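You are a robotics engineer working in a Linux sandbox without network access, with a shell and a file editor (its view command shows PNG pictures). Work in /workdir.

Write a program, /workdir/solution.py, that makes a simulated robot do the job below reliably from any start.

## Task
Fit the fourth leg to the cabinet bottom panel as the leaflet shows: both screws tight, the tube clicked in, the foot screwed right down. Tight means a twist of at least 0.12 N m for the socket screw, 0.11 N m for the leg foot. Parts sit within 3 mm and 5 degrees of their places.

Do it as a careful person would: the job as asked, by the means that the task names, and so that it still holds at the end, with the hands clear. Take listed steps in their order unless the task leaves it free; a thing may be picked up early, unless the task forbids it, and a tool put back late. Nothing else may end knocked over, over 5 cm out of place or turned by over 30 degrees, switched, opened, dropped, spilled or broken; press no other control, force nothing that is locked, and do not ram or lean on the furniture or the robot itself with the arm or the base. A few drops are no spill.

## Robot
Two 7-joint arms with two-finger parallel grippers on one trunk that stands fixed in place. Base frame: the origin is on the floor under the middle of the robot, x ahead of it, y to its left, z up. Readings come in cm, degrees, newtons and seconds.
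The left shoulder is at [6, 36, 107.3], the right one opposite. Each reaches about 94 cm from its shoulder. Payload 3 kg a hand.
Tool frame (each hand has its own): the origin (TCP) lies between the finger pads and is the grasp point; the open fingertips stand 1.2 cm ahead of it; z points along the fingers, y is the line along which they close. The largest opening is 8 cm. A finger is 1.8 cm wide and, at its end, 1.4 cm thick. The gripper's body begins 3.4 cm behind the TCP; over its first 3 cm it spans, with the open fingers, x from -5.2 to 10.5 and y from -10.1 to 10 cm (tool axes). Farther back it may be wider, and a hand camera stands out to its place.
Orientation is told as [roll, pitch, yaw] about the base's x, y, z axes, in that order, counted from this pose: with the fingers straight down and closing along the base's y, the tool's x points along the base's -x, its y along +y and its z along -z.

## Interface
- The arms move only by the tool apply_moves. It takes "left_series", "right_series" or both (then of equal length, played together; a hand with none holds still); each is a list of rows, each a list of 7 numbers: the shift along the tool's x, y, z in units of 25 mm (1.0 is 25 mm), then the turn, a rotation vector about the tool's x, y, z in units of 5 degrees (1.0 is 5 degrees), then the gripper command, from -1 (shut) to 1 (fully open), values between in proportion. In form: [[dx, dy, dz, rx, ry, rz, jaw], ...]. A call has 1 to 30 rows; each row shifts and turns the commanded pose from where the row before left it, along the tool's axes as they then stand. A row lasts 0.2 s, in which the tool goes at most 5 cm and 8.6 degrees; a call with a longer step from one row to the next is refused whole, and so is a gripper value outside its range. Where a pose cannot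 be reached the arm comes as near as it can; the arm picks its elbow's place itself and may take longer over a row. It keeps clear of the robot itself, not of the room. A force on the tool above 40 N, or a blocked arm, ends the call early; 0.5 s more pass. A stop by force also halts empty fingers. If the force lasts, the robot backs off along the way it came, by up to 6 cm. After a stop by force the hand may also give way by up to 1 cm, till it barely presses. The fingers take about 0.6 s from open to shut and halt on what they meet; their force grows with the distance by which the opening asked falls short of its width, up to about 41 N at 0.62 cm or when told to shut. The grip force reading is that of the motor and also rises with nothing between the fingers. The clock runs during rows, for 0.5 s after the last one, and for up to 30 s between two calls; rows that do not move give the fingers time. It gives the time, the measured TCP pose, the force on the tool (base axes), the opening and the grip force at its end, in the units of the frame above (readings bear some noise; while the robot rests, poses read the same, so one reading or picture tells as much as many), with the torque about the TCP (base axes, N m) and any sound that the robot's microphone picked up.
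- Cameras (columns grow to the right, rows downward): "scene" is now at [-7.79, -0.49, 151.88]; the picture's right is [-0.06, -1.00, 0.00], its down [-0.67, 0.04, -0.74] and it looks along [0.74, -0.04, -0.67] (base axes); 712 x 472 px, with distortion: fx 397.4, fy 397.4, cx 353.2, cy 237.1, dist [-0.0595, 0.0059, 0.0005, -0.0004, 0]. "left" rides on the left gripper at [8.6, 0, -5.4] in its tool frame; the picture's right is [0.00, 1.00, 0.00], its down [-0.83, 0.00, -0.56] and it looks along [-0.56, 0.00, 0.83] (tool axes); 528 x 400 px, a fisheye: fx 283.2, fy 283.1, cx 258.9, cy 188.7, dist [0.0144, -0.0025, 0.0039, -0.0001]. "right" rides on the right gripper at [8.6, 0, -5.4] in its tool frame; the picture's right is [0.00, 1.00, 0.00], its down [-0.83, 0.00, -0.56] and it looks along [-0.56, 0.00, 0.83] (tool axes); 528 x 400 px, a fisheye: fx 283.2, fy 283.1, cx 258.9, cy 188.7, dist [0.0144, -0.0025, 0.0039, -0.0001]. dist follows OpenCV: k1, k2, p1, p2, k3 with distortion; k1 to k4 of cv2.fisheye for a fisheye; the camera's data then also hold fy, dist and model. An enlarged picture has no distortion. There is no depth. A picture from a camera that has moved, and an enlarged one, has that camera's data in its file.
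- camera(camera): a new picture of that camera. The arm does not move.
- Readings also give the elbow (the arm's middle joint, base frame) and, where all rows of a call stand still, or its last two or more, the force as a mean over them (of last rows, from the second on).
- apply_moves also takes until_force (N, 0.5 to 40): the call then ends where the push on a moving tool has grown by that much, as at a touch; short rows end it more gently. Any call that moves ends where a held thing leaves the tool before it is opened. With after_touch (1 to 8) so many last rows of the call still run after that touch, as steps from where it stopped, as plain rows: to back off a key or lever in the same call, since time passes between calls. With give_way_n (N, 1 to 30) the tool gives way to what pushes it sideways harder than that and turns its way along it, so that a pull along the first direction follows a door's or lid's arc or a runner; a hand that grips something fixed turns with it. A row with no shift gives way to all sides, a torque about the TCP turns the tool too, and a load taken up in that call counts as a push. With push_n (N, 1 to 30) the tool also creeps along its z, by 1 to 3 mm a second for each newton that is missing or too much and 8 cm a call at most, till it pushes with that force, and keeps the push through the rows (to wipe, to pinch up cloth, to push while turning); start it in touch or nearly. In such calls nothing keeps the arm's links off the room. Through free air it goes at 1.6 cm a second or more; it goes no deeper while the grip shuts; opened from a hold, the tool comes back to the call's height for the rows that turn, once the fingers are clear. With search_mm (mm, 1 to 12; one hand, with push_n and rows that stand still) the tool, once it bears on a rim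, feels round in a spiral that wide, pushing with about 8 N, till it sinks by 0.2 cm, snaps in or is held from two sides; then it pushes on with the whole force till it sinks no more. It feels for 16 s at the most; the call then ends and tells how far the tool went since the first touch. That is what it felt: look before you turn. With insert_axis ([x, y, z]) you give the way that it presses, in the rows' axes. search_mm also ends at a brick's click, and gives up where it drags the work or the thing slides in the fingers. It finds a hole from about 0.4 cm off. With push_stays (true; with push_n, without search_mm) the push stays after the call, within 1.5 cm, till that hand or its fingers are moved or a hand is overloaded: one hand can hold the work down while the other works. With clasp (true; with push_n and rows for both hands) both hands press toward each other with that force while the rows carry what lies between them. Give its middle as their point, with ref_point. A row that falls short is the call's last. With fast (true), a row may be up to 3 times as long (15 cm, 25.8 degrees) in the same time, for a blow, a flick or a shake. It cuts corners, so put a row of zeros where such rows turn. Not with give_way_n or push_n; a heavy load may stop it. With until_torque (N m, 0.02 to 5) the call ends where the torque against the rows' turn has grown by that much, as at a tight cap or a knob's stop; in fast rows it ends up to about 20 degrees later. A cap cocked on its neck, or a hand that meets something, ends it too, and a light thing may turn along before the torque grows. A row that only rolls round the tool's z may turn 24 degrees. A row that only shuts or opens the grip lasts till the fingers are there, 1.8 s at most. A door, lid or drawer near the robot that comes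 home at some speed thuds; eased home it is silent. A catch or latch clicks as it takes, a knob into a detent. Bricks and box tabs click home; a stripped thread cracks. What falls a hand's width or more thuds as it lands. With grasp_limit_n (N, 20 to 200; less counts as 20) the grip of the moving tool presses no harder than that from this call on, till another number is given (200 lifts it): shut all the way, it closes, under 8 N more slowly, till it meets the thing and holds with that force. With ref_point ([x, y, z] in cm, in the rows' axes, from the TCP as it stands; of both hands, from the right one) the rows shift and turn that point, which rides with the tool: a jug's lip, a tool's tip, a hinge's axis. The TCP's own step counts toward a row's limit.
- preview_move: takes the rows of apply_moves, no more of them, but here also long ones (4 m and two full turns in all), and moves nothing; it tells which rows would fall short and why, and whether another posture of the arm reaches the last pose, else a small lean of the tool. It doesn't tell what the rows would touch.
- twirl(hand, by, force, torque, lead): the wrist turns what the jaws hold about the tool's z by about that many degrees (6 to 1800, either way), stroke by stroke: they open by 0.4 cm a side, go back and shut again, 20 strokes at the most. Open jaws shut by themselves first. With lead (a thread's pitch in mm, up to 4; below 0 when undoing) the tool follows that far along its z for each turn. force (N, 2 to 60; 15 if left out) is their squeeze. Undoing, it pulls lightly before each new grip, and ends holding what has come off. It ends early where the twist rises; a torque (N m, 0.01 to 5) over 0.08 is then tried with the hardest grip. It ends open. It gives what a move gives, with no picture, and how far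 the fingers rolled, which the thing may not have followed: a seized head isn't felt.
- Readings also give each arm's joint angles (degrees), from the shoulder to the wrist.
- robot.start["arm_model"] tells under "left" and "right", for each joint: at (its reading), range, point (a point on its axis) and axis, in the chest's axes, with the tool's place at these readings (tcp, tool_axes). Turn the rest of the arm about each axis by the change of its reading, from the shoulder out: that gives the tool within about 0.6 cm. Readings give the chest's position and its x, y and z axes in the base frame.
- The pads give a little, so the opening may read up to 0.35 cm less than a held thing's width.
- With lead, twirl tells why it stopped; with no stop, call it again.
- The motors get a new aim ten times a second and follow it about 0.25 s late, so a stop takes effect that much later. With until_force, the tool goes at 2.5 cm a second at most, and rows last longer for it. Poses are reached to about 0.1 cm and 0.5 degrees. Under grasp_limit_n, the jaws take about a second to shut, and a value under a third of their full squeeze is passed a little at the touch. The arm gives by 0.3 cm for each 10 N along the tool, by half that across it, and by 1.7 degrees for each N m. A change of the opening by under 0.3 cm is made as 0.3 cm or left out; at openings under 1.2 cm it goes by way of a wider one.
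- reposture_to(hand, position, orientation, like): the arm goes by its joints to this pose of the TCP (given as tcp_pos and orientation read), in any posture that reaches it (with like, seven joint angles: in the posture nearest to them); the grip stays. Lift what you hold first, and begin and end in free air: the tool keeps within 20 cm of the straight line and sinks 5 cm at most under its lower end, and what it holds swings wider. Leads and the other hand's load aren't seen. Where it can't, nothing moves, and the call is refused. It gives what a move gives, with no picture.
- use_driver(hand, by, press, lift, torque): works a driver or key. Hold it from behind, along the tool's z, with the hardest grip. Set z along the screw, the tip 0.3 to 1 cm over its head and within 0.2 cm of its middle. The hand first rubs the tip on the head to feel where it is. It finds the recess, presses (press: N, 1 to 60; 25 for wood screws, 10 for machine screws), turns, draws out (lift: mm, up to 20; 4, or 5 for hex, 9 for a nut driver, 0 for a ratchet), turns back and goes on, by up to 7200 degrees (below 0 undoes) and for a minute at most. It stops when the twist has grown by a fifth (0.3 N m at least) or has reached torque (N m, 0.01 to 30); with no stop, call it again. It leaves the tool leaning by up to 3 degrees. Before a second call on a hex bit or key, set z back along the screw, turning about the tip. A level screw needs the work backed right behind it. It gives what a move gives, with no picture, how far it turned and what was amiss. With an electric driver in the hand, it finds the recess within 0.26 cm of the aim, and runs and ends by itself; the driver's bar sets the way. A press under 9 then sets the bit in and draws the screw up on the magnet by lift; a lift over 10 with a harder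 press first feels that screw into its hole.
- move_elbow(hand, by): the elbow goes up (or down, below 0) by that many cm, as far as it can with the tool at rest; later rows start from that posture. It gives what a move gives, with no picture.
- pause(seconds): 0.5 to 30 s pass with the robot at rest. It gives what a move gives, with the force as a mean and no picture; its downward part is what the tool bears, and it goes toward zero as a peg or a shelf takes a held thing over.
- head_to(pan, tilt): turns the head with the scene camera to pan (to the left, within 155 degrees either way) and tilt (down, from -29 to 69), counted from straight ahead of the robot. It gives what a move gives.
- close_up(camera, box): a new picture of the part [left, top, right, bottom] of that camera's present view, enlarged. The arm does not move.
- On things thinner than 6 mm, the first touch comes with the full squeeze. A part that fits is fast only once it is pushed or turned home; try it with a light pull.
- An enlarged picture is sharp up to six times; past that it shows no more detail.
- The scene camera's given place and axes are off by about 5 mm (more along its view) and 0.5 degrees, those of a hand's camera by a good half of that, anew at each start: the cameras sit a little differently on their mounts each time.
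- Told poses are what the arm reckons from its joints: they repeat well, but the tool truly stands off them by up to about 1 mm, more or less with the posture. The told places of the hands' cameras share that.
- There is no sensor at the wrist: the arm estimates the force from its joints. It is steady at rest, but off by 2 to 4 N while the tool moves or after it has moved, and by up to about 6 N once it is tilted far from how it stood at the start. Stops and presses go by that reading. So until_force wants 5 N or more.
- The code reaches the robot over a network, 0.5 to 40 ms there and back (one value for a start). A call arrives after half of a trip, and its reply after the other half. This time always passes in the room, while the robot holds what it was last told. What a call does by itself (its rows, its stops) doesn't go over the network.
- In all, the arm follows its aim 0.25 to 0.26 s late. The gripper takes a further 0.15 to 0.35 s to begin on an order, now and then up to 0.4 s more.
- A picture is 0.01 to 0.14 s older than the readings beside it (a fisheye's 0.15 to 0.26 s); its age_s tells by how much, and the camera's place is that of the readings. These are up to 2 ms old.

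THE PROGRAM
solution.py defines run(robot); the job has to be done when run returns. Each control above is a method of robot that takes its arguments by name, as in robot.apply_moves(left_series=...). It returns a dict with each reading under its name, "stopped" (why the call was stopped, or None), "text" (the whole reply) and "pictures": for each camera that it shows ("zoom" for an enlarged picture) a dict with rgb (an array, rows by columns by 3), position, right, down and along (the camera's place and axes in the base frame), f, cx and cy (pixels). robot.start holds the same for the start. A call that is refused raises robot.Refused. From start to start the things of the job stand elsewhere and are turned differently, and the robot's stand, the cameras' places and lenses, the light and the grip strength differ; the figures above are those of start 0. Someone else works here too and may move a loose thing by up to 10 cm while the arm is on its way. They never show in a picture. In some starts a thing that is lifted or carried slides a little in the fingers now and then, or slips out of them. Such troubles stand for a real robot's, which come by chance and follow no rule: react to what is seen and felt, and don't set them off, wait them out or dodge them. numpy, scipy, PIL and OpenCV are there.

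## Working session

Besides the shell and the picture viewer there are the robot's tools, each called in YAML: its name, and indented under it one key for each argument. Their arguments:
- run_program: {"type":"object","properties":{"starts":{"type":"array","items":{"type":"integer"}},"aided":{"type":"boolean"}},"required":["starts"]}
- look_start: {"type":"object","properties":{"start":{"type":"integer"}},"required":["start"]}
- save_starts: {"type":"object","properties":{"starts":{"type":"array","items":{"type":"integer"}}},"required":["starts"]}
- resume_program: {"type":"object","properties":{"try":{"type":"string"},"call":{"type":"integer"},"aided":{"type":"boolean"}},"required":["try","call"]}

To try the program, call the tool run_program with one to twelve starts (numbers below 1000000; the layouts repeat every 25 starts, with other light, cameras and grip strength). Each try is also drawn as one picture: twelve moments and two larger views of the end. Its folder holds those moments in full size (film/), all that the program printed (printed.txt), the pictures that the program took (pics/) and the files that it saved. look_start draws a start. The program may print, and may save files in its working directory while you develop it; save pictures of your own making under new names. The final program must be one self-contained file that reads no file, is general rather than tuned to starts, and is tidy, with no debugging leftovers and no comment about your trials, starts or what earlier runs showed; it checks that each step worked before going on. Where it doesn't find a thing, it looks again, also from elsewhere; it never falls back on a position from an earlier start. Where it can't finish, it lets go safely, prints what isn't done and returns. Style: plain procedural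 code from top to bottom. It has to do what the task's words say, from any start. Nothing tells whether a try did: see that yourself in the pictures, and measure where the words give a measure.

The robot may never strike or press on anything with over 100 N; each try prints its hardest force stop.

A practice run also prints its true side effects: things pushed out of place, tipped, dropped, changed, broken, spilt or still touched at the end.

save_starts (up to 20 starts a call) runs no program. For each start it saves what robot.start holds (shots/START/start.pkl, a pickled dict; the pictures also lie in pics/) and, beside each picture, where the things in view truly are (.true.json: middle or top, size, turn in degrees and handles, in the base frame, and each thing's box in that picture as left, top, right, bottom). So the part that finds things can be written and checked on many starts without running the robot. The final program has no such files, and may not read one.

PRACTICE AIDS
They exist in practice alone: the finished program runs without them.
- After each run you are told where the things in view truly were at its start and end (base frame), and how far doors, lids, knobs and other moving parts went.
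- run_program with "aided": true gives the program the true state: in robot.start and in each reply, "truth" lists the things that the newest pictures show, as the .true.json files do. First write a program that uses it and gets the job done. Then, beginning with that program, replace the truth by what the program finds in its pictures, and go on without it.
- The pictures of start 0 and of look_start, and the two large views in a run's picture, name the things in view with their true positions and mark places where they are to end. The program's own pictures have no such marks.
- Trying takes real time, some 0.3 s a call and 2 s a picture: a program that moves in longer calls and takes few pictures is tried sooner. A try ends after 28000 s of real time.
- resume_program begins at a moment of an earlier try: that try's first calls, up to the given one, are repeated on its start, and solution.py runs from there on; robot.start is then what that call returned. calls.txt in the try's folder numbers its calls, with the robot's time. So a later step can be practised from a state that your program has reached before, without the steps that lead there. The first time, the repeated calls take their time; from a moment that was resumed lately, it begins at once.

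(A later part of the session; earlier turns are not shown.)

```bash
cd /workdir; cat src/c_motion.py src/d_looking.py
```

```text
# ---------------------------------------------------------------- moving

class Trouble(Exception):
    """A step did not go as it should."""


DOWN = turn(Y, 180)                           # the tool with its fingers straight down
SIDE = {'left': 1, 'right': -1}
OTHER = {'left': 'right', 'right': 'left'}
SHOULDER = {hand: np.array([6, 36 * side, 107.3]) for hand, side in SIDE.items()}
REACH = 71.0                                  # from the shoulder to the wrist, with the elbow still bent
HAND_BODY = [slab('any', 4.2, 20.4, -7, -3.4), slab('any', 6.4, 20.4, -11, -7), rod('any', 8.8, -24, -11),
             slab('any', 2.3, 3.6, -8, -4.5, x=-4.15), slab('any', 7.6, 3.2, -8.2, -4.9, x=7.4)]
READINGS = {}                                 # the robot and its latest readings
OPENING = {'left': 8.0, 'right': 8.0}         # the openings last asked for


def command(name, **arguments):
    robot = READINGS['robot']
    try:
        reply = getattr(robot, name)(**arguments)
    except robot.Refused as refusal:
        raise Trouble(f'{name} was refused: {refusal}')
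    READINGS.update(reply)
    return reply


def tool(hand):
    pose = shift(*READINGS[f'{hand}_tcp_pos'])
    pose[:3, :3] = Rotation.from_euler('xyz', READINGS[f'{hand}_orientation'], degrees=True).as_matrix()
    return pose @ DOWN


def width(hand):
    return READINGS[f'{hand}_grip_width']


def pointing(position, yaw=0.0, lean=0.0, roll=0.0):
    """A tool pose. With a lean above zero the camera's side goes down; a roll lowers one finger."""
    return shift(*position) @ turn(Z, yaw) @ turn(X, roll) @ turn(Y, -lean) @ DOWN


def fingers(opening):
    return [slab('any', length, thick, bottom, top, y=side * (opening + thick) / 2) for side in (-1, 1)
            for length, thick, bottom, top in ((1.8, 1.45, -0.7, 1.3), (2.0, 2.0, -2, -0.7), (2.2, 2.6, -3.4, -2))]


@functools.lru_cache(None)
def hand_skin(opening):
    return skin(fingers(opening) + HAND_BODY)


@functools.lru_cache(None)
def thing_skin(name):
    return skin(SHAPES[name], 1.2)


def room(points, ignore=()):
    """The least distance from the points to the things on the table."""
    least = min(3.0, BACK_EDGE - points[:, 0].max())
    for name, pose in PLACES.items():
        if name not in ignore:
            corners = outline(SHAPES[name], pose)
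            near = np.all((points > corners.min(0) - least) & (points < corners.max(0) + least), axis=1)
            if near.any():
                least = min(least, gaps(points[near], SHAPES[name], pose).min())
    return least


def clearance(hand, pose, opening, load=None, ignore=()):
    """The room that a hand and its load have at the pose. The table counts as a little farther off."""
    points = hand_skin(round(opening, 1))
    if load:
        points = np.vstack([points, apply(load[1], thing_skin(load[0]))])
    points = apply(pose, points)
    height = points[:, 2].min() - TABLE
    return min(room(points, ignore), 8 * height)


def stretch(hand, pose):
    """The distance from the shoulder to the wrist."""
    arm = pose[..., :3, 3] - 20.7 * pose[..., :3, 2] - SHOULDER[hand]
    along = np.sum(arm * pose[..., :3, 2], axis=-1)
    return np.hypot(along, np.sqrt(np.sum(arm * arm, axis=-1) - along ** 2) - 8.8)


def posture(hand, pose, wrist=-45.0):
    """The pose as position, twist and lean, and about the angle that the last joint has in it.

    Of the twists that give this pose, the one is taken that brings the last joint nearest to wrist.
    """
    tilt = swing(-Z, pose[:3, 2])
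    twist = heading(-(inv(tilt) @ pose)[:3, 0])
    azimuth = heading(apply(pose, [0, 0, -20.7]) - SHOULDER[hand])
    sideways = turn_vector(tilt) @ turn(Z, azimuth)[:3, 0]
    joint = SIDE[hand] * (twist - azimuth + 0.9 * sideways)
    turns = round((wrist - joint) / 360)
    lean = apply(turn(Z, -twist), turn_vector(tilt))
    return np.r_[pose[:3, 3], twist + 360 * turns * SIDE[hand], lean[:2]], joint + 360 * turns


def present_posture(hand):
    return posture(hand, tool(hand), READINGS[f'{hand}_joint angles'][6])[0]


def posture_pose(values):
    return shift(*values[:3]) @ turn(Z, values[3]) @ turn([*values[4:], 0]) @ DOWN


def effort(hand, pose):
    """A cost for poses near the arm's limits, infinite for those beyond them."""
    length = stretch(hand, pose)
    if length > REACH or angle_between(pose[:3, 2], -Z) > 63:
        return np.inf
    off = abs(posture(hand, pose)[1] + 45)
    return np.inf if off > 146 else max(off - 115, 0) / 15 + 0.5 * max(length - REACH + 2.5, 0) ** 2


def strain(hand, poses, opening, load=None, ignore=()):
    """A cost for poses that are hard to reach or have little room, infinite for impossible ones."""
    cost = max(effort(hand, pose) for pose in poses)
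    least = 3.0
    for pose in poses:
        if cost == np.inf or least < 0.25:
            break
        least = min(least, clearance(hand, pose, opening, load, ignore))
    return np.inf if least < 0.25 else cost + 8 * max(1.6 - least, 0) ** 2


def best_first(options, penalty):
    """Go through (cost, option) pairs in the order of cost plus penalty, which is reckoned only as needed."""
    heap = [(cost, number, False, option) for number, (cost, option) in enumerate(options) if cost < np.inf]
    heapq.heapify(heap)
    while heap:
        cost, number, rated, option = heapq.heappop(heap)
        if rated:
            yield cost, option
        elif (extra := penalty(option)) < np.inf:
            heapq.heappush(heap, (cost + extra, number, True, option))


def detour(hand, pose):
    """A small cost for the way from the hand's present pose."""
    if stretch(hand, pose) > REACH:
        return np.inf
    way = posture(hand, pose)[0] - present_posture(hand)
    return min(norm(way[:3]), 10) / 10 + norm(way[3:]) / 90


def rows_along(hand, poses):
    steps = [inv(start) @ end for start, end in zip([tool(hand)] + poses, poses)]
    return [[*map(float, step[:3, 3] / 2.5), *map(float, turn_vector(step) / 5), OPENING[hand] / 4 - 1]
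            for step in steps]


def follow(hand, rows, **options):
    """Play the rows. Gives the last reply; a stop that was not asked for is trouble."""
    for first in range(0, len(rows), 30):
        reply = command('apply_moves', **{f'{hand}_series': rows[first:first + 30]}, **options)
        stop = reply['stopped'] or ''
        if 'left the tool' in stop and hand in HELD:
            raise Trouble(f'the {HELD.pop(hand)[0]} slipped out of the {hand} hand')
        if stop and not options:
            raise Trouble(stop)
        if stop:
            break
    return reply


def move(hand, goal, step=3.0, **options):
    """Go straight to the goal. Gives True if the move was ended by a touch."""
    start = tool(hand)
    way, rotation = goal[:3, 3] - start[:3, 3], turn_vector(goal @ inv(start))
    count = int(max(norm(way) / step, norm(rotation) / 8)) + 1
    poses = [shift(*way * share) @ about(start[:3, 3], turn(rotation, share)) @ start
             for share in np.linspace(0, 1, count + 1)[1:]]
    return bool(follow(hand, rows_along(hand, poses), **options)['stopped'])


def settle(hand, goal):
    """Go to the goal, and correct what the arm's readings show to be left."""
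    for _ in range(3):
        move(hand, goal)
        if distance(tool(hand), goal) < 0.1 and turn_between(tool(hand), goal) < 0.6:
            return
    if distance(tool(hand), goal) > 0.3:
        raise Trouble(f'the {hand} hand does not reach its aim')


def set_opening(hand, opening):
    OPENING[hand] = opening
    follow(hand, [[0, 0, 0, 0, 0, 0, opening / 4 - 1]])


def route(hand, goal, lift):
    """Poses on a way to the goal that rises by lift over the higher end and stays within reach."""
    start, end = present_posture(hand), posture(hand, goal)[0]
    corners = [start, end]
    if lift is not None:
        top = max(start[2], end[2]) + lift
        corners[1:1] = [np.r_[corner[:2], top, corner[3:]] for corner in (start, end)]
    limit = max(REACH, stretch(hand, tool(hand)))
    poses = []
    for first, last in zip(corners, corners[1:]):
        way = last - first
        count = int(np.ceil(max(norm(way[:3]) / 4.2, norm(way[3:]) / 8)))
        for values in np.linspace(first, last, count + 1)[1:]:
            pose = posture_pose(values)
            inward = unit((SHOULDER[hand] - values[:3]) * [1, 1, 0])
            poses.append(shift(*inward * 1.1 * max(stretch(hand, pose) - limit, 0)) @ pose)
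    return poses or [goal]


def within_reach(hand, poses):
    every = len(poses) // 28 + 1
    chosen = poses[every - 1:-2:every] + poses[-2:]
    reply = command('preview_move', **{f'{hand}_series': rows_along(hand, chosen)})
    return f'{hand} hand would fall short' not in reply


def travel(hand, goal, then=()):
    """Go to the goal over or past everything, if the arm can go on from there to the further poses.

    Gives False, without having moved, if there is no such way.
    """
    opening, load = max(OPENING[hand], width(hand)), HELD.get(hand)
    other = OTHER[hand]
    blocking = [(fingers(width(other)) + HAND_BODY, tool(other))]
    if other in HELD:
        blocking.append((SHAPES[HELD[other][0]], tool(other) @ HELD[other][1]))

    def free(pose):
        points = apply(pose, hand_skin(round(opening, 1)))
        return min([clearance(hand, pose, opening, load)]
                   + [gaps(points, *thing).min() for thing in blocking if distance(pose, tool(other)) < 45])

    def clear(pose, margin):
        aside = [least - 0.3 + 0.15 * norm((pose - end)[:2, 3]) for end, least in ends]
        return free(pose) > min(margin, *aside)

    ends = [(pose, free(pose)) for pose in (tool(hand), goal)]
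    previews = 0
    for margin, lift in itertools.product((2.0, 0.7), (None, 0, 3, 6, 10, 14, 19, 25)):
        poses = route(hand, goal, lift)
        if previews < 2 and all(clear(pose, margin) for pose in poses):
            previews += 1
            if within_reach(hand, poses + list(then)):
                follow(hand, rows_along(hand, poses))
                if distance(tool(hand), goal) > 1 or turn_between(tool(hand), goal) > 3:
                    move(hand, goal)
                return True
    return False


def go(hand, goal):
    if not travel(hand, goal):
        raise Trouble(f'the {hand} hand finds no way')


def park(hand):
    """Take the hand to the side, out of the other arm's way and out of the head camera's view."""
    spot = np.array([40, 55 * SIDE[hand], 104])
    if norm(tool(hand)[:3, 3] - spot) > 3:
        _, _, _, twist, *lean = present_posture(hand)
        twist = np.clip(twist * SIDE[hand], -110, 90) * SIDE[hand]
        go(hand, posture_pose([*spot, twist, *(lean if hand in HELD else (0, 0))]))


# ---------------------------------------------------------------- looking

LENSES = {}                                   # a full picture of each camera
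MOUNTS = {}                                   # the told pose of each hand camera in its tool frame
FAULTS = {'scene': LEVEL, 'left': LEVEL, 'right': LEVEL}  # each camera's true pose, seen from its told one


def around(points, margin):
    """The corners of boxes about the points."""
    corners = np.array(list(itertools.product((-1, 1), repeat=3))) * margin
    return (np.atleast_2d(points)[:, None] + corners).reshape(-1, 3)


def look(camera, points):
    """An enlarged picture that shows the points, with the hand's own fingers and load marked as hidden."""
    lens = LENSES[camera]
    if camera == 'scene':
        local = apply(inv(camera_pose(lens) @ FAULTS[camera]), points)
        flat = local[:, :2] / local[:, 2:]
    else:
        command('pause', seconds=0.5)
        local = apply(inv(tool(camera) @ MOUNTS[camera]), points)
        side = norm(local[:, :2], axis=1, keepdims=True) + 1e-6
        flat = local[:, :2] / side * np.arctan2(side, local[:, 2:])
    pixels = flat * lens['f'] + [lens['cx'], lens['cy']]
    size = np.array(lens['rgb'].shape[1::-1])
    low = np.clip(pixels.min(0), 0, size - 60)
    high = np.clip(pixels.max(0), low + 60, size)
    view = make_view(command('close_up', camera=camera, box=[int(edge) for edge in (*low, *high)])['pictures']['zoom'])
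    if camera != 'scene':
        view['pose'][:3, 3] = (tool(camera) @ MOUNTS[camera])[:3, 3]
    view['pose'] = view['pose'] @ FAULTS[camera]
    if camera != 'scene':
        margin = int(0.12 * pixels_per_cm(view, tool(camera)[:3, 3]))
        view['fingers'] = view['hidden'] = silhouette(view, fingers(width(camera)), tool(camera) @ shift(z=-0.3), margin)
        if camera in HELD:
            name, in_hand = HELD[camera]
            view['hidden'] = view['fingers'] | silhouette(view, SHAPES[name], tool(camera) @ in_hand, margin)
    return view


def loose(names):
    """Those of the things that should be lying somewhere on the table."""
    return [name for name in names if name not in DONE and all(name != load[0] for load in HELD.values())]


def survey():
    """Find everything with the head camera. What still is where it was known to be keeps its pose."""
    for hand in SIDE:
        park(hand)
    left, right = EDGES.get('left', 66), EDGES.get('right', -60)
    corners = [(53, min(left, 75), TABLE), (53, max(right, -65), TABLE), (95, 0, TABLE + 24)]
    view = look('scene', np.array(corners))
    evidence = table_evidence(view)
    for name in [name for name in THINGS if name in PLACES]:
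        pose, share = refine_standing(view, evidence, name, PLACES[name])
        if share > 0.45 and np.abs(outline(SHAPES[name], pose) - outline(SHAPES[name], PLACES[name])).max() < 2:
            explain(view, evidence, name, pose)
        else:
            del PLACES[name]
    for names in SEARCH_ORDER:
        for name, pose in seek(view, evidence, [name for name in loose(names) if name not in PLACES]).items():
            PLACES[name] = pose
            explain(view, evidence, name, pose)


def notice(view, sought=None):
    """Correct the poses of the things that a hand camera's picture shows. Gives the names of those seen."""
    evidence = table_evidence(view)
    seen = []
    for name in [name for name in THINGS if name in PLACES]:
        known = PLACES[name]
        points = apply(known, np.vstack([part['inner'] for part in SHAPES[name] if part['colour'] != 'any']))
        shown = in_picture(view, points).mean()
        judged = shown > 0.45 and (name == sought or name not in ('panel', 'driver'))
        if judged:
            fits = [refine_standing(view, evidence, name, known)]
            if len(STANCES[name]) > 1 and shown > 0.9:
                other = search(view, evidence, name, possible_rests(name, middle(SHAPES[name], known), 6))
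                if other[1] > 0.5:
                    fits.append(other)
            scores = [agreement(view, evidence, SHAPES[name], pose)[0] for pose, _ in fits]
            pose, share = fits[-1] if scores[-1] > 1.03 * scores[0] else fits[0]
            if share > 0.6:
                PLACES[name] = pose @ turn(Y, 180) if name == 'tube' and pose[:3, 2] @ known[:3, 2] < 0 else pose
                seen.append(name)
        if shown > 0 and (name in seen or not judged):
            explain(view, evidence, name, PLACES[name])
    return seen, evidence


def sight(hand, name):
    """Look at the thing from where the hand is. It is trouble if it is gone or has been moved."""
    before = middle(SHAPES[name], PLACES[name])
    view = look(hand, around(outline(SHAPES[name], PLACES[name]), [5, 5, 0]))
    seen, evidence = notice(view, name)
    if name not in seen:
        del PLACES[name]
        raise Trouble(f'the {name} is not where it was')
    if norm(middle(SHAPES[name], PLACES[name]) - before) > 4.5:
        raise Trouble(f'the {name} has been moved')
    return view, evidence


def view_poses(point, spot, yaws=range(0, 360, 15), leans=(0, -15, 15, -30, 30)):
    """Tool poses, with costs, that have the point at the given spot of the tool frame."""
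    return [(abs(lean) / 8, pointing(point, yaw, lean) @ shift(*-np.array(spot, float))) for yaw in yaws for lean in leans]


def go_to_any(hand, options, ignore=()):
    """Go to the best of the poses. Gives that pose."""
    opening, load = max(OPENING[hand], width(hand)), HELD.get(hand)
    options = [(cost + detour(hand, pose), pose) for cost, pose in options]
    ranked = best_first(options, lambda pose: strain(hand, [pose], opening, load, ignore))
    for _, pose in itertools.islice(ranked, 8):
        if travel(hand, pose):
            return pose
    raise Trouble(f'the {hand} hand finds no place to go to')


def ensure_known(name):
    """Find a thing whose place is not known: with the head camera, then from above with the hands' cameras."""
    if name not in PLACES:
        survey()
    for hand, y in (('right', -8), ('right', -32), ('left', 14), ('left', 42)):
        if name not in PLACES and hand not in HELD:
            park(OTHER[hand])
            spot = np.array([78, y, TABLE])
            go_to_any(hand, view_poses(spot, (-6, 0, 28), yaws=(0,), leans=(0, 15)))
            view = look(hand, around(spot, [22, 20, 0]))
            PLACES.update(seek(view, notice(view)[1], [name]))
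    if name not in PLACES:
        raise Trouble(f'the {name} is not to be found')


def sight_holes():
    """Measure the seat's holes from where the left hand is. Gives the picture and the holes' pixels."""
    view = look('left', around(seat()[:3, 3], [6.5, 6.5, 0]))
    found = find_holes(view, seat())
    if not found:
        del PLACES['panel']
        raise Trouble('the holes for the socket are not where they were')
    PLACES['panel'] = found[0] @ inv(SEAT)
    return view, found[1]


def align_head_camera():
    """Measure the seat, and shift all that the head camera has found by the error that it made there."""
    park('right')
    rough = seat()[:3, 3]
    go_to_any('left', view_poses(rough, (0, 0, 19)))
    sight_holes()
    error = shift(*seat()[:3, 3] - rough)
    PLACES.update({name: error @ pose for name, pose in PLACES.items() if name != 'panel'})
    EDGES.update(near=EDGES['near'] + error[0, 3], left=EDGES['left'] + error[1, 3], right=EDGES['right'] + error[1, 3])
    FAULTS['scene'] = inv(camera_pose(LENSES['scene'])) @ error @ camera_pose(LENSES['scene']) @ FAULTS['scene']


def calibrate_hand_camera():
    """Find how the left camera truly sits, from four views of the seat's holes."""
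    park('right')
    point = seat()[:3, 3]

    def stations(yaw):
        return [pointing(point, yaw + half_turn) @ shift(*-np.array(spot))
                for half_turn, spot in ((0, (2, 4, 17)), (0, (0, 0, 5)), (-180, (0, 0, 5)), (-180, (2, 4, 17)))]

    options = [(0, stations(yaw)) for yaw in range(0, 360, 10)]
    options = [(detour('left', poses[0]), poses) for _, poses in options]
    _, poses = next(best_first(options, lambda poses: strain('left', poses, 8)), (0, []))
    shots = []
    for pose in poses:
        go('left', pose)
        shots.append(sight_holes())
    if not shots:
        raise Trouble('the seat cannot be seen from all sides')

    def residuals(values):
        fault = shift(*values[:3]) @ turn(values[3:6])
        holes = apply(shift(*values[6:9]) @ seat() @ turn(Z, values[9]), PEG_HOLES + SCREW_HOLES)
        misses = [back_project(dict(view, pose=view['pose'] @ fault), pixels, holes[0, 2]) - holes for view, pixels in shots]
        return np.r_[np.ravel(misses) / 0.015, values[:3] / 0.3, values[3:6] / 0.4, values[8] / 0.04]

    fit = least_squares(residuals, np.zeros(10))
    if np.abs(fit.fun[:-7]).max() * 0.015 > 0.15:
        raise Trouble('the panel moved while it was measured')
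    FAULTS['left'] = FAULTS['left'] @ shift(*fit.x[:3]) @ turn(fit.x[3:6])
    PLACES['panel'] = shift(*fit.x[6:9]) @ seat() @ turn(Z, fit.x[9]) @ inv(SEAT)


def sight_seat(yaws=range(0, 360, 15)):
    """Look past the left hand's load at the seat, and measure the holes or the socket there."""
    load = HELD.get('left')
    depth = max(11, outline(SHAPES[load[0]], load[1])[:, 2].max() + (TUBE_TOP + 3 if 'tube' in DONE else 6)) if load else 11
    go_to_any('left', view_poses(seat()[:3, 3], (5, 0, depth), yaws, (0, 15)))
    if 'socket' not in DONE:
        return sight_holes()[0]
    view = look('left', around(outline(SHAPES['socket'], seat()), [1.2, 1.2, 0]))
    pose, share = fit_socket(view, seat())
    if share < 0.5:
        del PLACES['panel']
        raise Trouble('the socket is not where it was')
    PLACES['panel'] = pose @ inv(SEAT)
    return view


def fit_socket(view, expected):
    if 'tube' in DONE:
        view = dict(view, hidden=view['hidden'] | silhouette(view, leg()[2:3], expected, 12))
    return fit_outline(view, SHAPES['socket'], slid(expected), (0.5, 0.5, 5), (1.2, 0.5, 0.2, 0.1))


def measure_load():
    """Hold the left hand's load over the white panel, and see how it sits in the fingers."""
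    name, in_hand = HELD['left']
    parts = SHAPES[name][:1] if name == 'driver' else SHAPES[name]
    points = outline(parts, in_hand)
    tip = np.array([0, 0, points[:, 2].max()])
    sight_line = tip - MOUNTS['left'][:3, 3]
    options = [(cost + height / 6 + norm(spot) / 8, pose)
               for spot in ((0, 0), (2, -4), (-2, -4), (3, 0), (-3, 0), (2, 4), (-2, 4)) for height in (2, 5, 9)
               for cost, pose in view_poses(apply(PLACES['panel'], (*spot, PANEL_TOP)),
                                            tip + sight_line * height / sight_line[2], range(0, 360, 30), (0, 15))]
    go_to_any('left', options)
    here = tool('left')
    shown = points[points[:, 2] > tip[2] - 4.5]
    view = look('left', around(apply(here, shown), 0.9))
    view['hidden'] = view['fingers'] | silhouette(view, SHAPES['panel'][2:], PLACES['panel'], 8)
    if name == 'driver':
        view['hidden'] |= silhouette(view, [rod('any', 4, 7, 11)], here @ in_hand)

    def posed(values):
        return here @ shift(*values[:3]) @ turn([*values[3:5], 0]) @ in_hand @ turn(Z, values[5])

    spreads = (0.05, 0.06, 0.1, 8, 5, 5) if name == 'screw' else (0.12, 0.06, 0.2, 1, 3, 5)
    pose, share = fit_outline(view, parts, posed, spreads, (0.8, 0.4, 0.2, 0.1))
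    if share < 0.35:
        raise Trouble(f'the {name} does not show in the fingers as it should')
    HELD['left'] = name, inv(here) @ pose


def sight_screw(hand, stand):
    """Look at the screw block, and measure the screw that stands there."""
    view, evidence = sight(hand, 'screw block')
    pose = PLACES['screw block'] @ shift(*stand)
    head = [rod('steel', 0.95, SCREW_LENGTH - 0.01, SCREW_LENGTH)]
    pose, share = refine(view, evidence, head, lambda values: shift(*values) @ pose, (0.3, 0.3))
    if share < 0:
        raise Trouble('a screw is missing from its block')
    PLACES['screw'] = pose


def face_tube():
    """Look at one end of the tube, and turn its known pose so that z points to the countersunk end."""
    pose = PLACES['tube']
    ends = [end for end in (pose, pose @ turn(Y, 180)) if end[2, 2] > -0.5]

    def eye_poses(hand):
        for end, azimuth, elevation, yaw in itertools.product(ends, (0, -25, 25), (40, 55, 68), range(0, 360, 30)):
            point = apply(end, [0, 0, TUBE_LENGTH / 2])
            bearing = heading(end[:3, 2] if end[2, 2] < 0.5 else SHOULDER[hand] - point) + azimuth
            way = (turn(Z, bearing) @ turn(Y, -elevation))[:3, 0]
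            upright = pointing(point, yaw)
            aim = swing((upright @ MOUNTS[hand] @ turn(X, 10))[:3, 2], -way) @ upright
            aim[:3, 3] += point + 15 * way - (aim @ MOUNTS[hand])[:3, 3]
            if room(point + np.outer(range(2, 15), way), ['tube']) > 1.8:
                yield abs(azimuth) / 20 + elevation / 8 + angle_between(aim[:3, 2], -Z) / 20, aim

    hand = 'right' if pose[1, 3] < 10 else 'left'
    park(OTHER[hand])
    go_to_any(hand, list(eye_poses(hand)))
    sight(hand, 'tube')
    if abs(PLACES['tube'][:3, 2] @ pose[:3, 2]) < 0.9:
        raise Trouble('the tube does not lie as it seemed')
    eye = (tool(hand) @ MOUNTS[hand])[:3, 3]
    end = max((PLACES['tube'], PLACES['tube'] @ turn(Y, 180)), key=lambda end: end[:3, 2] @ (eye - end[:3, 3]))
    view = look(hand, around(apply(end, [0, 0, TUBE_LENGTH / 2]), 1.9))
    PLACES['tube'] = end if countersunk(view, end) else end @ turn(Y, 180)


def countersunk(view, end):
    return True
```

```bash
cd /workdir; cat src/e_handling.py src/f_job.py
```

```text
# ---------------------------------------------------------------- handling

STANDOFF = 10.0
ALL_ROUND = range(0, 360, 15)
# For each thing: the opening to come with, and the width that the fingers then find.
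GRIPS = {'panel': (7.4, 5.05), 'driver': (8.0, 4.2), 'screw block': (6.2, 4.95), 'parts block': (7.4, 5.95),
         'screwdriver': (5.6, 3.0), 'socket': (6.8, 4.1), 'screw': (2.4, 0.95), 'tube': (5.2, 3.3), 'foot': (7.4, 5.05)}
# Each thing that fits the left hand from above is gripped at this height in its own frame.
GRIP_HEIGHT = {'socket': 2.0, 'screw': SCREW_LENGTH + 0.3, 'tube': TUBE_LENGTH / 2 - 1.7, 'foot': FOOT_HEIGHT - 0.2}


def grasps(hands, position, leans=(0,), yaws=ALL_ROUND, rolls=(0,), back=0.0):
    """Ways to grip a thing, as cost, hand and tool pose in the thing's frame. The first lean is the best."""
    return [(abs(abs(lean) - abs(leans[0])) / 8 + abs(roll) / 2, hand, pointing(position, yaw, lean, roll) @ shift(z=-back))
            for hand in hands for yaw in yaws for lean in leans for roll in rolls]


def from_above(name, leans=(0,)):
    return grasps(['left'], (0, 0, GRIP_HEIGHT[name]), leans)


def side_grasps(hands, z, leans):
    """Ways to grip a rod across its axis, at that height in its own frame."""
    leans = [side * lean for lean in leans for side in (-1, 1)]
    return [(cost + 3 * back, hand, grasp) for back in (0.2, 0.5, 0.8)
            for cost, hand, grasp in grasps(hands, (0, 0, z), leans, np.arange(0, 360, 7.5), back=back)]


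def carrying_grasps(name):
    """Ways to grip a thing in order to stand it somewhere else."""
    leans = (0, 15, -15, 30, -30, 45, -45)
    if name.endswith('block'):
        return [(cost + abs(x) / 3 + 2 * (z - 2.6), hand, grasp) for x in (0, -3.6, 3.6) for z in (2.6, 3.2)
                for cost, hand, grasp in grasps(SIDE, (x, 0, z), leans, (0, 180), (0, 7, -7, 14, -14, 21, -21))]
    if name == 'tube' and abs(PLACES[name][2, 2]) < 0.5:
        return [option for z in (0, -2.3, 2.3) for option in side_grasps(SIDE, z, (90, 75, 105, 60, 120, 45, 135))]
    if name == 'screwdriver':
        return side_grasps(SIDE, 0, (90, 75, 105, 60, 120))
    return grasps(SIDE, (0, 0, GRIP_HEIGHT[name]), leans + ((60, -60) if name == 'foot' else ()))


def holds(hand, name):
    return hand in HELD and HELD[hand][0] == name


def grip_strain(hand, name, pose, standoff=STANDOFF):
    """The strain of coming to grip the thing, or of leaving it, with the tool at the pose."""
    poses = [pose @ shift(z=-back) for back in (0, 3, standoff)]
    return 6 * abs(pose[2, 1]) + strain(hand, poses, GRIPS[name][0], ignore=[name, 'screw block' if name == 'screw' else name])


def ranked_goals(hand, name, grasp, goals):
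    """The goals, which are (cost, pose of the thing), as far as the hand can take the thing there."""
    reached = stretch(hand, np.array([goal for _, goal in goals]).reshape(-1, 4, 4) @ grasp) <= REACH
    return best_first(itertools.compress(goals, reached), lambda goal: grip_strain(hand, name, goal @ grasp, 3 if name == 'driver' else 6))


def ranked_grasps(name, pose, options, goals=None):
    """The grasps that are possible with the thing at the pose and, if there are goals, at one of these."""
    def penalty(option):
        hand, grasp = option
        cost = grip_strain(hand, name, pose @ grasp)
        if goals is not None and cost < np.inf:
            cost += next(ranked_goals(hand, name, grasp, goals), [np.inf])[0]
        return cost

    options = [option for option in options if (pose @ option[2])[2, 2] < -0.45]
    return best_first([(cost + detour(hand, pose @ grasp @ shift(z=-STANDOFF)), (hand, grasp))
                       for cost, hand, grasp in options], penalty)


def grip(hand, name, pose, back):
    """Feel the way to the pose and shut the fingers there. If the thing is not there, go back again."""
    settle(hand, pose @ shift(z=-back))
    move(hand, pose, step=0.5, until_force=10)
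    if distance(tool(hand), pose) < 0.5:
        set_opening(hand, 0)
        if abs(width(hand) - GRIPS[name][1]) < 0.45:
            return
        set_opening(hand, GRIPS[name][0])
    move(hand, pose @ shift(z=-back - 2))
    raise Trouble(f'the {hand} hand did not get hold of the {name}')


def take(name, options, goals=None, find=sight, rise=4.0):
    """Look at the thing from close by, grip it and lift it. Gives the hand, or None if no grasp is possible."""
    looked_from = None
    for _ in range(5):
        for _, (hand, grasp) in itertools.islice(ranked_grasps(name, PLACES[name], options, goals), 6):
            pose = PLACES[name] @ grasp
            standoff = pose @ shift(z=-STANDOFF)
            near = looked_from == hand and distance(tool(hand), standoff) < 4 and turn_between(tool(hand), standoff) < 35
            park(OTHER[hand])
            OPENING[hand] = GRIPS[name][0]
            if travel(hand, standoff, then=[pose]):
                break
        else:
            return None
        if near:
            known = PLACES.pop(name)
            grip(hand, name, pose, 3)
            HELD[hand] = name, inv(grasp)
            if name not in GRIP_HEIGHT:
                HOMES.setdefault(name, known)
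            if rise:
                move(hand, shift(z=rise) @ tool(hand), step=1.5)
            return hand
        find(hand, name)
        looked_from = hand
    raise Trouble(f'the {name} does not keep its place')


def release(hand, back=6.0):
    name, _ = HELD.pop(hand)
    set_opening(hand, GRIPS[name][0])
    move(hand, tool(hand) @ shift(z=-back), step=2)


def go_over(hand, goals, height):
    """Carry the load to that height over the best of the goals. Gives the goal, and the tool's pose for it."""
    name, in_hand = HELD[hand]
    park(OTHER[hand])
    goals = [(cost + detour(hand, goal @ inv(in_hand)), goal) for cost, goal in goals]
    for _, goal in itertools.islice(ranked_goals(hand, name, inv(in_hand), goals), 6):
        pose = goal @ inv(in_hand)
        if travel(hand, shift(z=height) @ pose, then=[pose]):
            return goal, pose
    raise Trouble(f'the {hand} hand cannot take the {name} to its place')


def set_down(hand, goals):
    name, _ = HELD[hand]
    goal, pose = go_over(hand, goals, 2.0)
    move(hand, shift(z=-1.0) @ pose, step=0.4, until_force=6)
    if tool(hand)[2, 3] > pose[2, 3] + 1.0:
        move(hand, shift(z=4) @ pose)
        raise Trouble(f'something is in the way of the {name}')
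    release(hand)
    PLACES[name] = goal


def free_spots(name, turns, extra_cost, stance=None):
    """Poses on the table, with costs, where the thing has room: its present stance or another, shifted and turned."""
    if stance is None:
        stance = shift(*-PLACES[name][:2, 3], -TABLE) @ PLACES[name]
    goals = []
    for spot in grid((EDGES['near'] + 2.6, 84), (EDGES['right'] + 3, EDGES['left'] - 3), 2.0):
        for angle in turns:
            goal = shift(*spot, TABLE) @ turn(Z, angle) @ stance
            points = apply(goal, thing_skin(name))
            if on_table(points, 1.0).all() and (extra := extra_cost(goal)) < np.inf:
                space = room(points, [name])
                if space > 0.8:
                    goals.append((extra + abs(angle) / 60 + 3 * max(2.5 - space, 0), goal))
    return goals


def spots_for_left(name, grip_points):
    """Free spots where the left hand can come down on all these points of the upright thing."""
    here = PLACES.get(name, LEVEL)
    stance = STANCES[name][-1 if name == 'tube' else 0]
    tilt = here[:3, 2] * [1, 1, 0]
    upright = swing(here[:3, 2], Z) @ here if norm(tilt) > 0.5 else here
    stance = turn(Z, heading(upright[:3, 0])) @ stance

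    def extra_cost(goal):
        if goal[1, 3] > max(here[1, 3], 0) + 24:
            return np.inf
        reached = max(stretch('left', pointing(point)) for point in apply(goal, grip_points)) < REACH - 1.7
        return distance(goal, here) / 20 if reached else np.inf

    def hand_room(point):
        poses = [(0, pointing(point, yaw)) for yaw in range(-180, 60, 45)]
        return next(best_first(poses, lambda pose: strain('left', [pose], GRIPS[name][0], ignore=[name])), [np.inf])[0]

    spots = free_spots(name, (0, -40, 40, -80, 80), extra_cost, stance)
    return [(cost + max(map(hand_room, apply(goal, grip_points))), goal) for cost, goal in spots]


def lift(name, goals):
    """Pick the thing up, with whichever hand can take it to one of the goals. Gives that hand, or None."""
    return next((hand for hand in SIDE if holds(hand, name)), None) or take(name, carrying_grasps(name), goals)


def clear_away(name):
    """Stand a thing on the right, where it has room all round."""
    def extra_cost(goal):
        if stretch('right', pointing(goal[:3, 3])) > REACH - 5 or middle(SHAPES[name], goal)[1] > -20:
            return np.inf
        near = room(apply(goal, around(middle(SHAPES[name]), np.ptp(outline(SHAPES[name]), axis=0) / 2 + 2)), [name])
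        return 3 * (3 - near) + (-goal[0, 2] if name == 'tube' else distance(goal, PLACES[name]) / 20)

    goals = free_spots(name, range(-180, 180, 45) if name == 'tube' else (0, -45, 45), extra_cost)
    hand = lift(name, goals)
    if hand:
        set_down(hand, goals)
    return bool(hand)


def carry(name, spots):
    """Stand the thing at the best of the goals that spots() gives. What hems it in is cleared away first."""
    goals = spots()
    hand = lift(name, goals)
    for other in ('foot', 'tube', 'parts block'):
        if not hand and other != name and other in PLACES and 'socket' in DONE:
            hemmed = gaps(apply(PLACES[name], thing_skin(name)), SHAPES[other], PLACES[other]).min() < 4
            if (hemmed or other == 'parts block') and clear_away(other):
                goals = spots()
                hand = lift(name, goals)
    if not hand:
        raise Trouble(f'no hand can move the {name}')
    set_down(hand, goals)


def fetch(name, options, goals=None):
    """Get the thing into the left hand. If that hand cannot take it where it is, it is brought nearer first."""
    if not holds('right', name):
        ensure_known(name)
        if take(name, options, goals):
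            return
    carry(name, lambda: spots_for_left(name, [(0, 0, GRIP_HEIGHT[name])]))
    if not take(name, options, goals):
        raise Trouble(f'the left hand cannot take the {name}')


def hand_over(giver, giving, taking, opening):
    """Pass the load to the other hand in the air, with the two tools at these poses."""
    taker, (name, in_hand) = OTHER[giver], HELD[giver]
    if distance(tool(giver), giving) > 1:
        park(taker)
        go(giver, giving)
    settle(giver, giving)
    OPENING[taker] = opening
    go(taker, taking @ shift(z=-7))
    grip(taker, name, taking, 4.5)
    HELD[taker] = name, inv(taking) @ giving @ in_hand
    release(giver, 7)
    park(giver)


def lower_into(goals, height, force, slack):
    """Lower the left hand's load from that height onto its goal, till it bears within slack of it.

    Where it lands on a rim, it is tried a little to the side, first in the way that the camera judges worst.
    """
    goal, pose = go_over('left', goals, height + 1.5)
    for x, y in ((0, 0), (1, 0), (-1, 0), (0, 1), (0, -1), (2, 0), (-2, 0)):
        aim = shift(*(0.09 * (x * pose[:3, 0] + y * pose[:3, 1]))[:2]) @ pose
        settle('left', shift(z=height) @ aim)
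        move('left', shift(z=-0.5) @ aim, step=0.15, until_force=force)
        if tool('left')[2, 3] < pose[2, 3] + slack:
            return goal
        move('left', shift(z=height) @ tool('left'))
    raise Trouble(f'the {HELD["left"][0]} does not go in')


def feel_for_hole(hand, force, radius_mm):
    """Press straight down and feel round in a spiral till the load sinks in."""
    pose = tool(hand)
    follow(hand, rows_along(hand, [pose] * 2), push_n=force, search_mm=radius_mm, insert_axis=list(-pose[2, :3]))


def any_turn(pose):
    return [(0, pose @ turn(Z, yaw)) for yaw in range(0, 360, 10)]


# ---------------------------------------------------------------- the job

SCREW_SET = -0.1                              # height of a screw's tip over the panel when it stands in its hole
SCREWS = list(zip(('first screw', 'second screw'), SCREW_HOLES))
HAND_OVER = {}                                # the tools' poses when the driver changed hands


def find_things():
    survey()
    for name in loose(THINGS):
        ensure_known(name)
    align_head_camera()


def seat_strain(panel):
    """How far the left arm is from its limit when it works upright at the seat."""
    points = apply(panel @ SEAT, [(x, 0, z) for x in (-3.3, 3.3) for z in (2, 24)])
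    return max(stretch('left', pointing(point)) for point in points) - REACH


def sweep(goal):
    """The panel's poses on a straight way to the goal."""
    way = goal[:3, 3] - PLACES['panel'][:3, 3]
    return [shift(*way * share) @ PLACES['panel'] for share in (0.25, 0.5, 0.75, 1)]


def drag_panel(goal):
    """Slide the panel to the goal by one of its legs."""
    options = [option for x, y in FITTED
               for option in grasps(['left'], (x, y, PANEL_TOP + LEG_HEIGHT - 0.6), (0, 15, -15, 30, -30))]
    way = goal[:3, 3] - PLACES['panel'][:3, 3]
    moved = shift(*way) @ PLACES['panel']
    if not take('panel', options, [(0, moved)], find=lambda hand, name: None, rise=0):
        raise Trouble('the left hand cannot take the panel')
    try:
        move('left', shift(*way) @ tool('left'), step=0.8)
    finally:
        if 'left' in HELD:
            dragged = tool('left') @ HELD['left'][1]
            PLACES['panel'] = shift(*dragged[:2, 3], TABLE) @ turn(Z, heading(dragged[:3, 0]))
            release('left')


def bring_panel():
    """If the seat is out of the left arm's reach, draw the panel nearer. The screwdriver may have to make room."""
    ensure_known('panel')
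    if seat_strain(PLACES['panel']) < -1.2:
        return

    def in_the_way(goal, name, pose):
        return min(gaps(apply(pose, thing_skin(name)), SHAPES['panel'], panel).min() for panel in sweep(goal)) < 1.2

    def penalty(goal):
        if seat_strain(goal) > -2.7 or not on_table(outline(SHAPES['panel'], goal), -4).all():
            return np.inf
        crowding = max(12 - outline(SHAPES['panel'], goal)[:, 1].min(), 0) * (distance(goal, PLACES['panel']) > 4)
        return crowding + sum((6 if name == 'screwdriver' else np.inf) for name, pose in PLACES.items()
                              if name != 'panel' and in_the_way(goal, name, pose))

    options = [(norm(way), shift(*way) @ PLACES['panel']) for way in grid((-24, 3), (-12, 13), 1.0)]
    _, goal = next(best_first(options, penalty), (0, None))
    if goal is None:
        raise Trouble('there is no room to bring the panel within reach')
    here = PLACES.get('screwdriver')
    if here is not None and in_the_way(goal, 'screwdriver', here):
        def extra_cost(spot):
            needed = -16 < middle(SHAPES['screwdriver'], spot)[1] < goal[1, 3]
            if spot[0, 3] > 74 or in_the_way(goal, 'screwdriver', spot):
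                return np.inf
            return distance(spot, here) / 20 + 10 * needed

        carry('screwdriver', lambda: free_spots('screwdriver', (0, -45, 45, -90, 90), extra_cost))
    drag_panel(goal)
    sight_seat()


def join_panel(name, part_count):
    """From now on the thing is a part of the panel."""
    DONE.append(name)
    PLACES.pop(name, None)
    SHAPES['panel'] = SHAPES['panel'][:2 + 4 * len(FITTED)] + leg(*SEAT[:3, 3])[:part_count]


def seat_socket():
    def goals():
        return [(0, seat()), (0, seat() @ turn(Z, 180))]

    ensure_known('panel')
    if not holds('left', 'socket'):
        fetch('socket', from_above('socket', (0, 12, -12, 24, -24)), goals())
    sight_seat()
    measure_load()
    _, pose = go_over('left', goals(), PEG + 1.5)
    settle('left', shift(z=PEG + 0.25) @ pose)
    move('left', shift(z=-0.8) @ pose, step=0.2, until_force=14)
    if tool('left')[2, 3] > pose[2, 3] + PEG / 2:
        feel_for_hole('left', 14, 4)
    if tool('left')[2, 3] > pose[2, 3] + 0.3:
        move('left', shift(z=3) @ tool('left'))
        raise Trouble('the pegs of the socket did not go in')
    release('left')
    join_panel('socket', 2)


def take_screw(stand):
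    def locate():
        ensure_known('screw block')
        PLACES['screw'] = PLACES['screw block'] @ shift(*stand)

    try:
        for _ in range(2):
            if not any(holds(hand, 'screw block') for hand in SIDE):
                locate()
                if take('screw', from_above('screw'), find=lambda hand, name: sight_screw(hand, stand)):
                    return
                del PLACES['screw']
            carry('screw block', lambda: spots_for_left('screw block', np.add(SCREW_STANDS, GRIP_HEIGHT['screw'] * Z)))
    finally:
        PLACES.pop('screw', None)
    raise Trouble('the left hand cannot take a screw')


def set_screws():
    """Stand both screws in their holes with the fingers."""
    for (screw, hole), stand in zip(SCREWS, SCREW_STANDS):
        if screw not in DONE:
            ensure_known('panel')
            if not holds('left', 'screw'):
                take_screw(stand)
            sight_seat()
            measure_load()
            lower_into(any_turn(seat() @ shift(*hole) @ shift(z=SCREW_SET)), PLATE - SCREW_SET + 0.3, 5, 0.28)
            release('left')
            DONE.append(screw)


def put_back(name):
    if name not in HOMES:
        return
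    if not any(holds(hand, name) for hand in SIDE):
        ensure_known(name)
    home = HOMES[name]
    if name == 'panel':
        drag_panel(home)
    else:
        carry(name, lambda: [(0, home)])
    del HOMES[name]


def fetch_driver():
    """The right hand draws the driver from its block, from the side, and the left one takes it from behind."""
    if not holds('right', 'driver'):
        ensure_known('driver')
        facing = wrap(heading(PLACES['driver'][:3, 0]), 90)
        options = [(abs(yaw - facing) / 10, 'right', pointing((0, 0, 14.6), yaw, 62)) for yaw in range(-20, 41, 5)]
        options = [(cost, hand, shift(*unit(grasp[:3, 2] * [1, 1, 0]) * -0.8) @ grasp) for cost, hand, grasp in options]

        def find(hand, name):
            sight(hand, name)
            PLACES[name] = shift(*PLACES[name][:3, 3])

        PLACES['driver'] = shift(*PLACES['driver'][:3, 3])
        if not take('driver', options, find=find, rise=9):
            raise Trouble('the right hand cannot take the driver')
        HAND_OVER['drawn'] = tool('right')
    giving = pointing((69, 10, 103), 35, 62)
    taking = pointing(apply(giving @ HELD['right'][1], [0, 0, 19.8]), 35 - 180)
    hand_over('right', giving, taking, 8)
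    measure_load()
    HAND_OVER.update(right=giving, driver=taking @ HELD['left'][1])


def drive_screws():
    if not holds('left', 'driver'):
        fetch_driver()
    for screw, hole in SCREWS:
        if f'{screw} tight' not in DONE:
            ensure_known('panel')
            sight_seat()
            measure_load()
            head = seat() @ shift(*hole) @ shift(z=SCREW_SET + SCREW_LENGTH)
            _, pose = go_over('left', any_turn(shift(z=0.55) @ head), 2)
            settle('left', pose)
            reply = command('use_driver', hand='left', by=3600, press=15, lift=4)
            tip = (tool('left') @ HELD['left'][1])[2, 3]
            move('left', shift(z=4) @ tool('left'), step=1)
            if 'twist' not in (reply['stopped'] or '') or tip > head[2, 3] - 0.7:
                raise Trouble(f'the {screw} was not driven home: {reply["stopped"]}')
            DONE.append(f'{screw} tight')


def return_driver():
    """Hand the driver back as it was handed over, and lower it into its hole."""
    if 'driver' not in HOMES:
        return
    if holds('left', 'driver'):
        measure_load()
        hand_over('left', HAND_OVER['driver'] @ inv(HELD['left'][1]), HAND_OVER['right'], 8)
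    if not holds('right', 'driver'):
        raise Trouble('no hand holds the driver')
    drawn = HAND_OVER['drawn']
    go('right', drawn)
    settle('right', shift(z=-2) @ drawn)
    if move('right', shift(z=-4) @ drawn, step=0.3, until_force=7):
        feel_for_hole('right', 9, 10)
    move('right', shift(z=drawn[2, 3] - 9.3 - tool('right')[2, 3]) @ tool('right'), step=0.5, until_force=12)
    if tool('right')[2, 3] > drawn[2, 3] - 7.5:
        move('right', drawn, step=1)
        raise Trouble('the driver does not go into its block')
    release('right', 9)
    PLACES['driver'] = HOMES.pop('driver')
    park('right')


def stand_tube_down():
    """The left hand has the tube by the wrong end. It stands it where the right hand can take it from the side."""
    def extra_cost(goal):
        near = room(around(goal[:3, 3] + [-3, -4, 0], [6, 6, 2]))
        return norm(goal[:2, 3] - (64, -4)) / 10 + 3 * (3 - near) if abs(goal[1, 3]) < 24 else np.inf

    set_down('left', free_spots('tube', range(0, 360, 45), extra_cost, STANCES['tube'][1] @ turn(Y, 180)))


def fetch_tube():
    """Get the tube into the left hand, by its countersunk end."""
    if not holds('right', 'tube'):
        if holds('left', 'tube'):
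            stand_tube_down()
        else:
            ensure_known('tube')
            face_tube()
        if PLACES['tube'][2, 2] > 0.5:
            return fetch('tube', from_above('tube'))
        # The left hand will come to the free end, so the camera may be on that side only where it leans well away.
        options = [option for option in side_grasps(['right'], -2.3, (110, 100, 120, 90, 80, 70))
                   if option[2][2, 0] < 0 or option[2][2, 2] > 0.1]
        if not (take('tube', options) or clear_away('tube') and take('tube', options)):
            raise Trouble('the right hand cannot take the tube')
    in_hand = HELD['right'][1]
    lean = angle_between(in_hand[:3, 2], -Z) / 2
    taking = pointing((62, 6, 94.5), -90, lean)
    givings = [taking @ inv(pointing((0, 0, GRIP_HEIGHT['tube']), yaw)) @ inv(in_hand) for yaw in np.arange(0, 360, 7.5)]
    hand_over('right', min(givings, key=lambda giving: giving[2, 2]), taking, 7)


def click_tube():
    ensure_known('panel')
    if not holds('left', 'tube') or HELD['left'][1][2, 2] > 0:
        fetch_tube()
    sight_seat()
    measure_load()
    home = seat() @ shift(z=PLATE + TUBE_LENGTH / 2)
    lower_into(any_turn(shift(z=0.25) @ home), BOSS - PLATE + 0.1, 8, 0.8)
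    reply = follow('left', rows_along('left', [shift(z=-0.1 * row) @ tool('left') for row in range(1, 17)]), until_force=28)
    if 'snap' not in reply.get('heard', ''):
        move('left', shift(z=5) @ tool('left'), step=0.5)
        HELD['left'] = 'tube', HELD['left'][1] @ turn(Y, 180)
        raise Trouble('the tube did not click in')
    release('left')
    join_panel('tube', 3)


def screw_foot():
    ensure_known('panel')
    if 'foot' not in DONE:
        if not holds('left', 'foot'):
            fetch('foot', from_above('foot'))
        sight_seat()
        measure_load()
        lower_into(any_turn(seat() @ shift(z=TUBE_TOP - 0.6)), 0.9, 6, 0.25)
        height = (tool('left') @ HELD['left'][1])[2, 3] + GRIP_HEIGHT['foot']
        del HELD['left']
        join_panel('foot', 4)
        set_opening('left', 6.2)
        settle('left', pointing((*seat()[:2, 3], height), present_posture('left')[3]))
    for _ in range(5):
        reply = command('twirl', hand='left', by=1800, force=20, torque=0.22, lead=3)
        if 'torque' in (reply['stopped'] or ''):
            break
    top = tool('left')[2, 3] + FOOT_HEIGHT - GRIP_HEIGHT['foot']
    set_opening('left', 7.4)
    move('left', shift(z=6) @ tool('left'))
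    if 'torque' not in (reply['stopped'] or '') or top > seat()[2, 3] + LEG_HEIGHT + 0.5:
        raise Trouble(f'the foot is not screwed down: {reply["stopped"]}')


def recover():
    """After trouble: see what the hands still hold, get them clear, and look for what has gone missing."""
    for hand in SIDE:
        if hand in HELD and abs(width(hand) - GRIPS[HELD[hand][0]][1]) > 0.6:
            del HELD[hand]
        if clearance(hand, tool(hand), width(hand), HELD.get(hand)) < 0.25:
            move(hand, shift(z=5) @ tool(hand), step=1)
    if any(name not in PLACES for name in loose(THINGS)):
        survey()


def attempt(step):
    """Do a step; after trouble, try it again from what is then seen. Gives True if it is done."""
    for number in range(5):
        try:
            if number:
                recover()
            step()
            return True
        except Trouble as trouble:
            print('Trouble:', trouble)
    return False


def empty_hands():
    """Put down what the hands hold, wherever there is room."""
    for hand, (name, in_hand) in list(HELD.items()):
        here = tool(hand) @ in_hand
        stance = STANCES['tube'][1] if name in ('tube', 'screw') else STANCES[name][0]
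        set_down(hand, free_spots(name, range(0, 360, 45), lambda goal: distance(goal, here) / 20, stance))


STEPS = [
    ('find the things', find_things),
    ('bring the panel within reach', bring_panel),
    ('measure the seat', calibrate_hand_camera),
    ('seat the socket', seat_socket),
    ('stand the screws in their holes', set_screws),
    ('put the screw block back', lambda: put_back('screw block')),
    ('drive the screws', drive_screws),
    ('put the driver back', return_driver),
    ('click the tube in', click_tube),
    ('screw the foot down', screw_foot),
    ('put the parts block back', lambda: put_back('parts block')),
    ('put the panel back', lambda: put_back('panel')),
    ('put the screwdriver back', lambda: put_back('screwdriver')),
]


def start(robot):
    READINGS.update(robot.start, robot=robot)
    for hand in SIDE:
        LENSES[hand] = robot.start['pictures'][hand]
        MOUNTS[hand] = inv(tool(hand)) @ camera_pose(LENSES[hand])
    command('head_to', pan=0, tilt=42)
    LENSES['scene'] = command('camera', camera='scene')['pictures']['scene']


def run(robot):
    start(robot)
    for number, (_, step) in enumerate(STEPS):
        if not attempt(step):
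            print('Not done:', '; '.join(name for name, _ in STEPS[number:]))
            break
    for hand in SIDE:
        attempt(lambda: park(hand))
```

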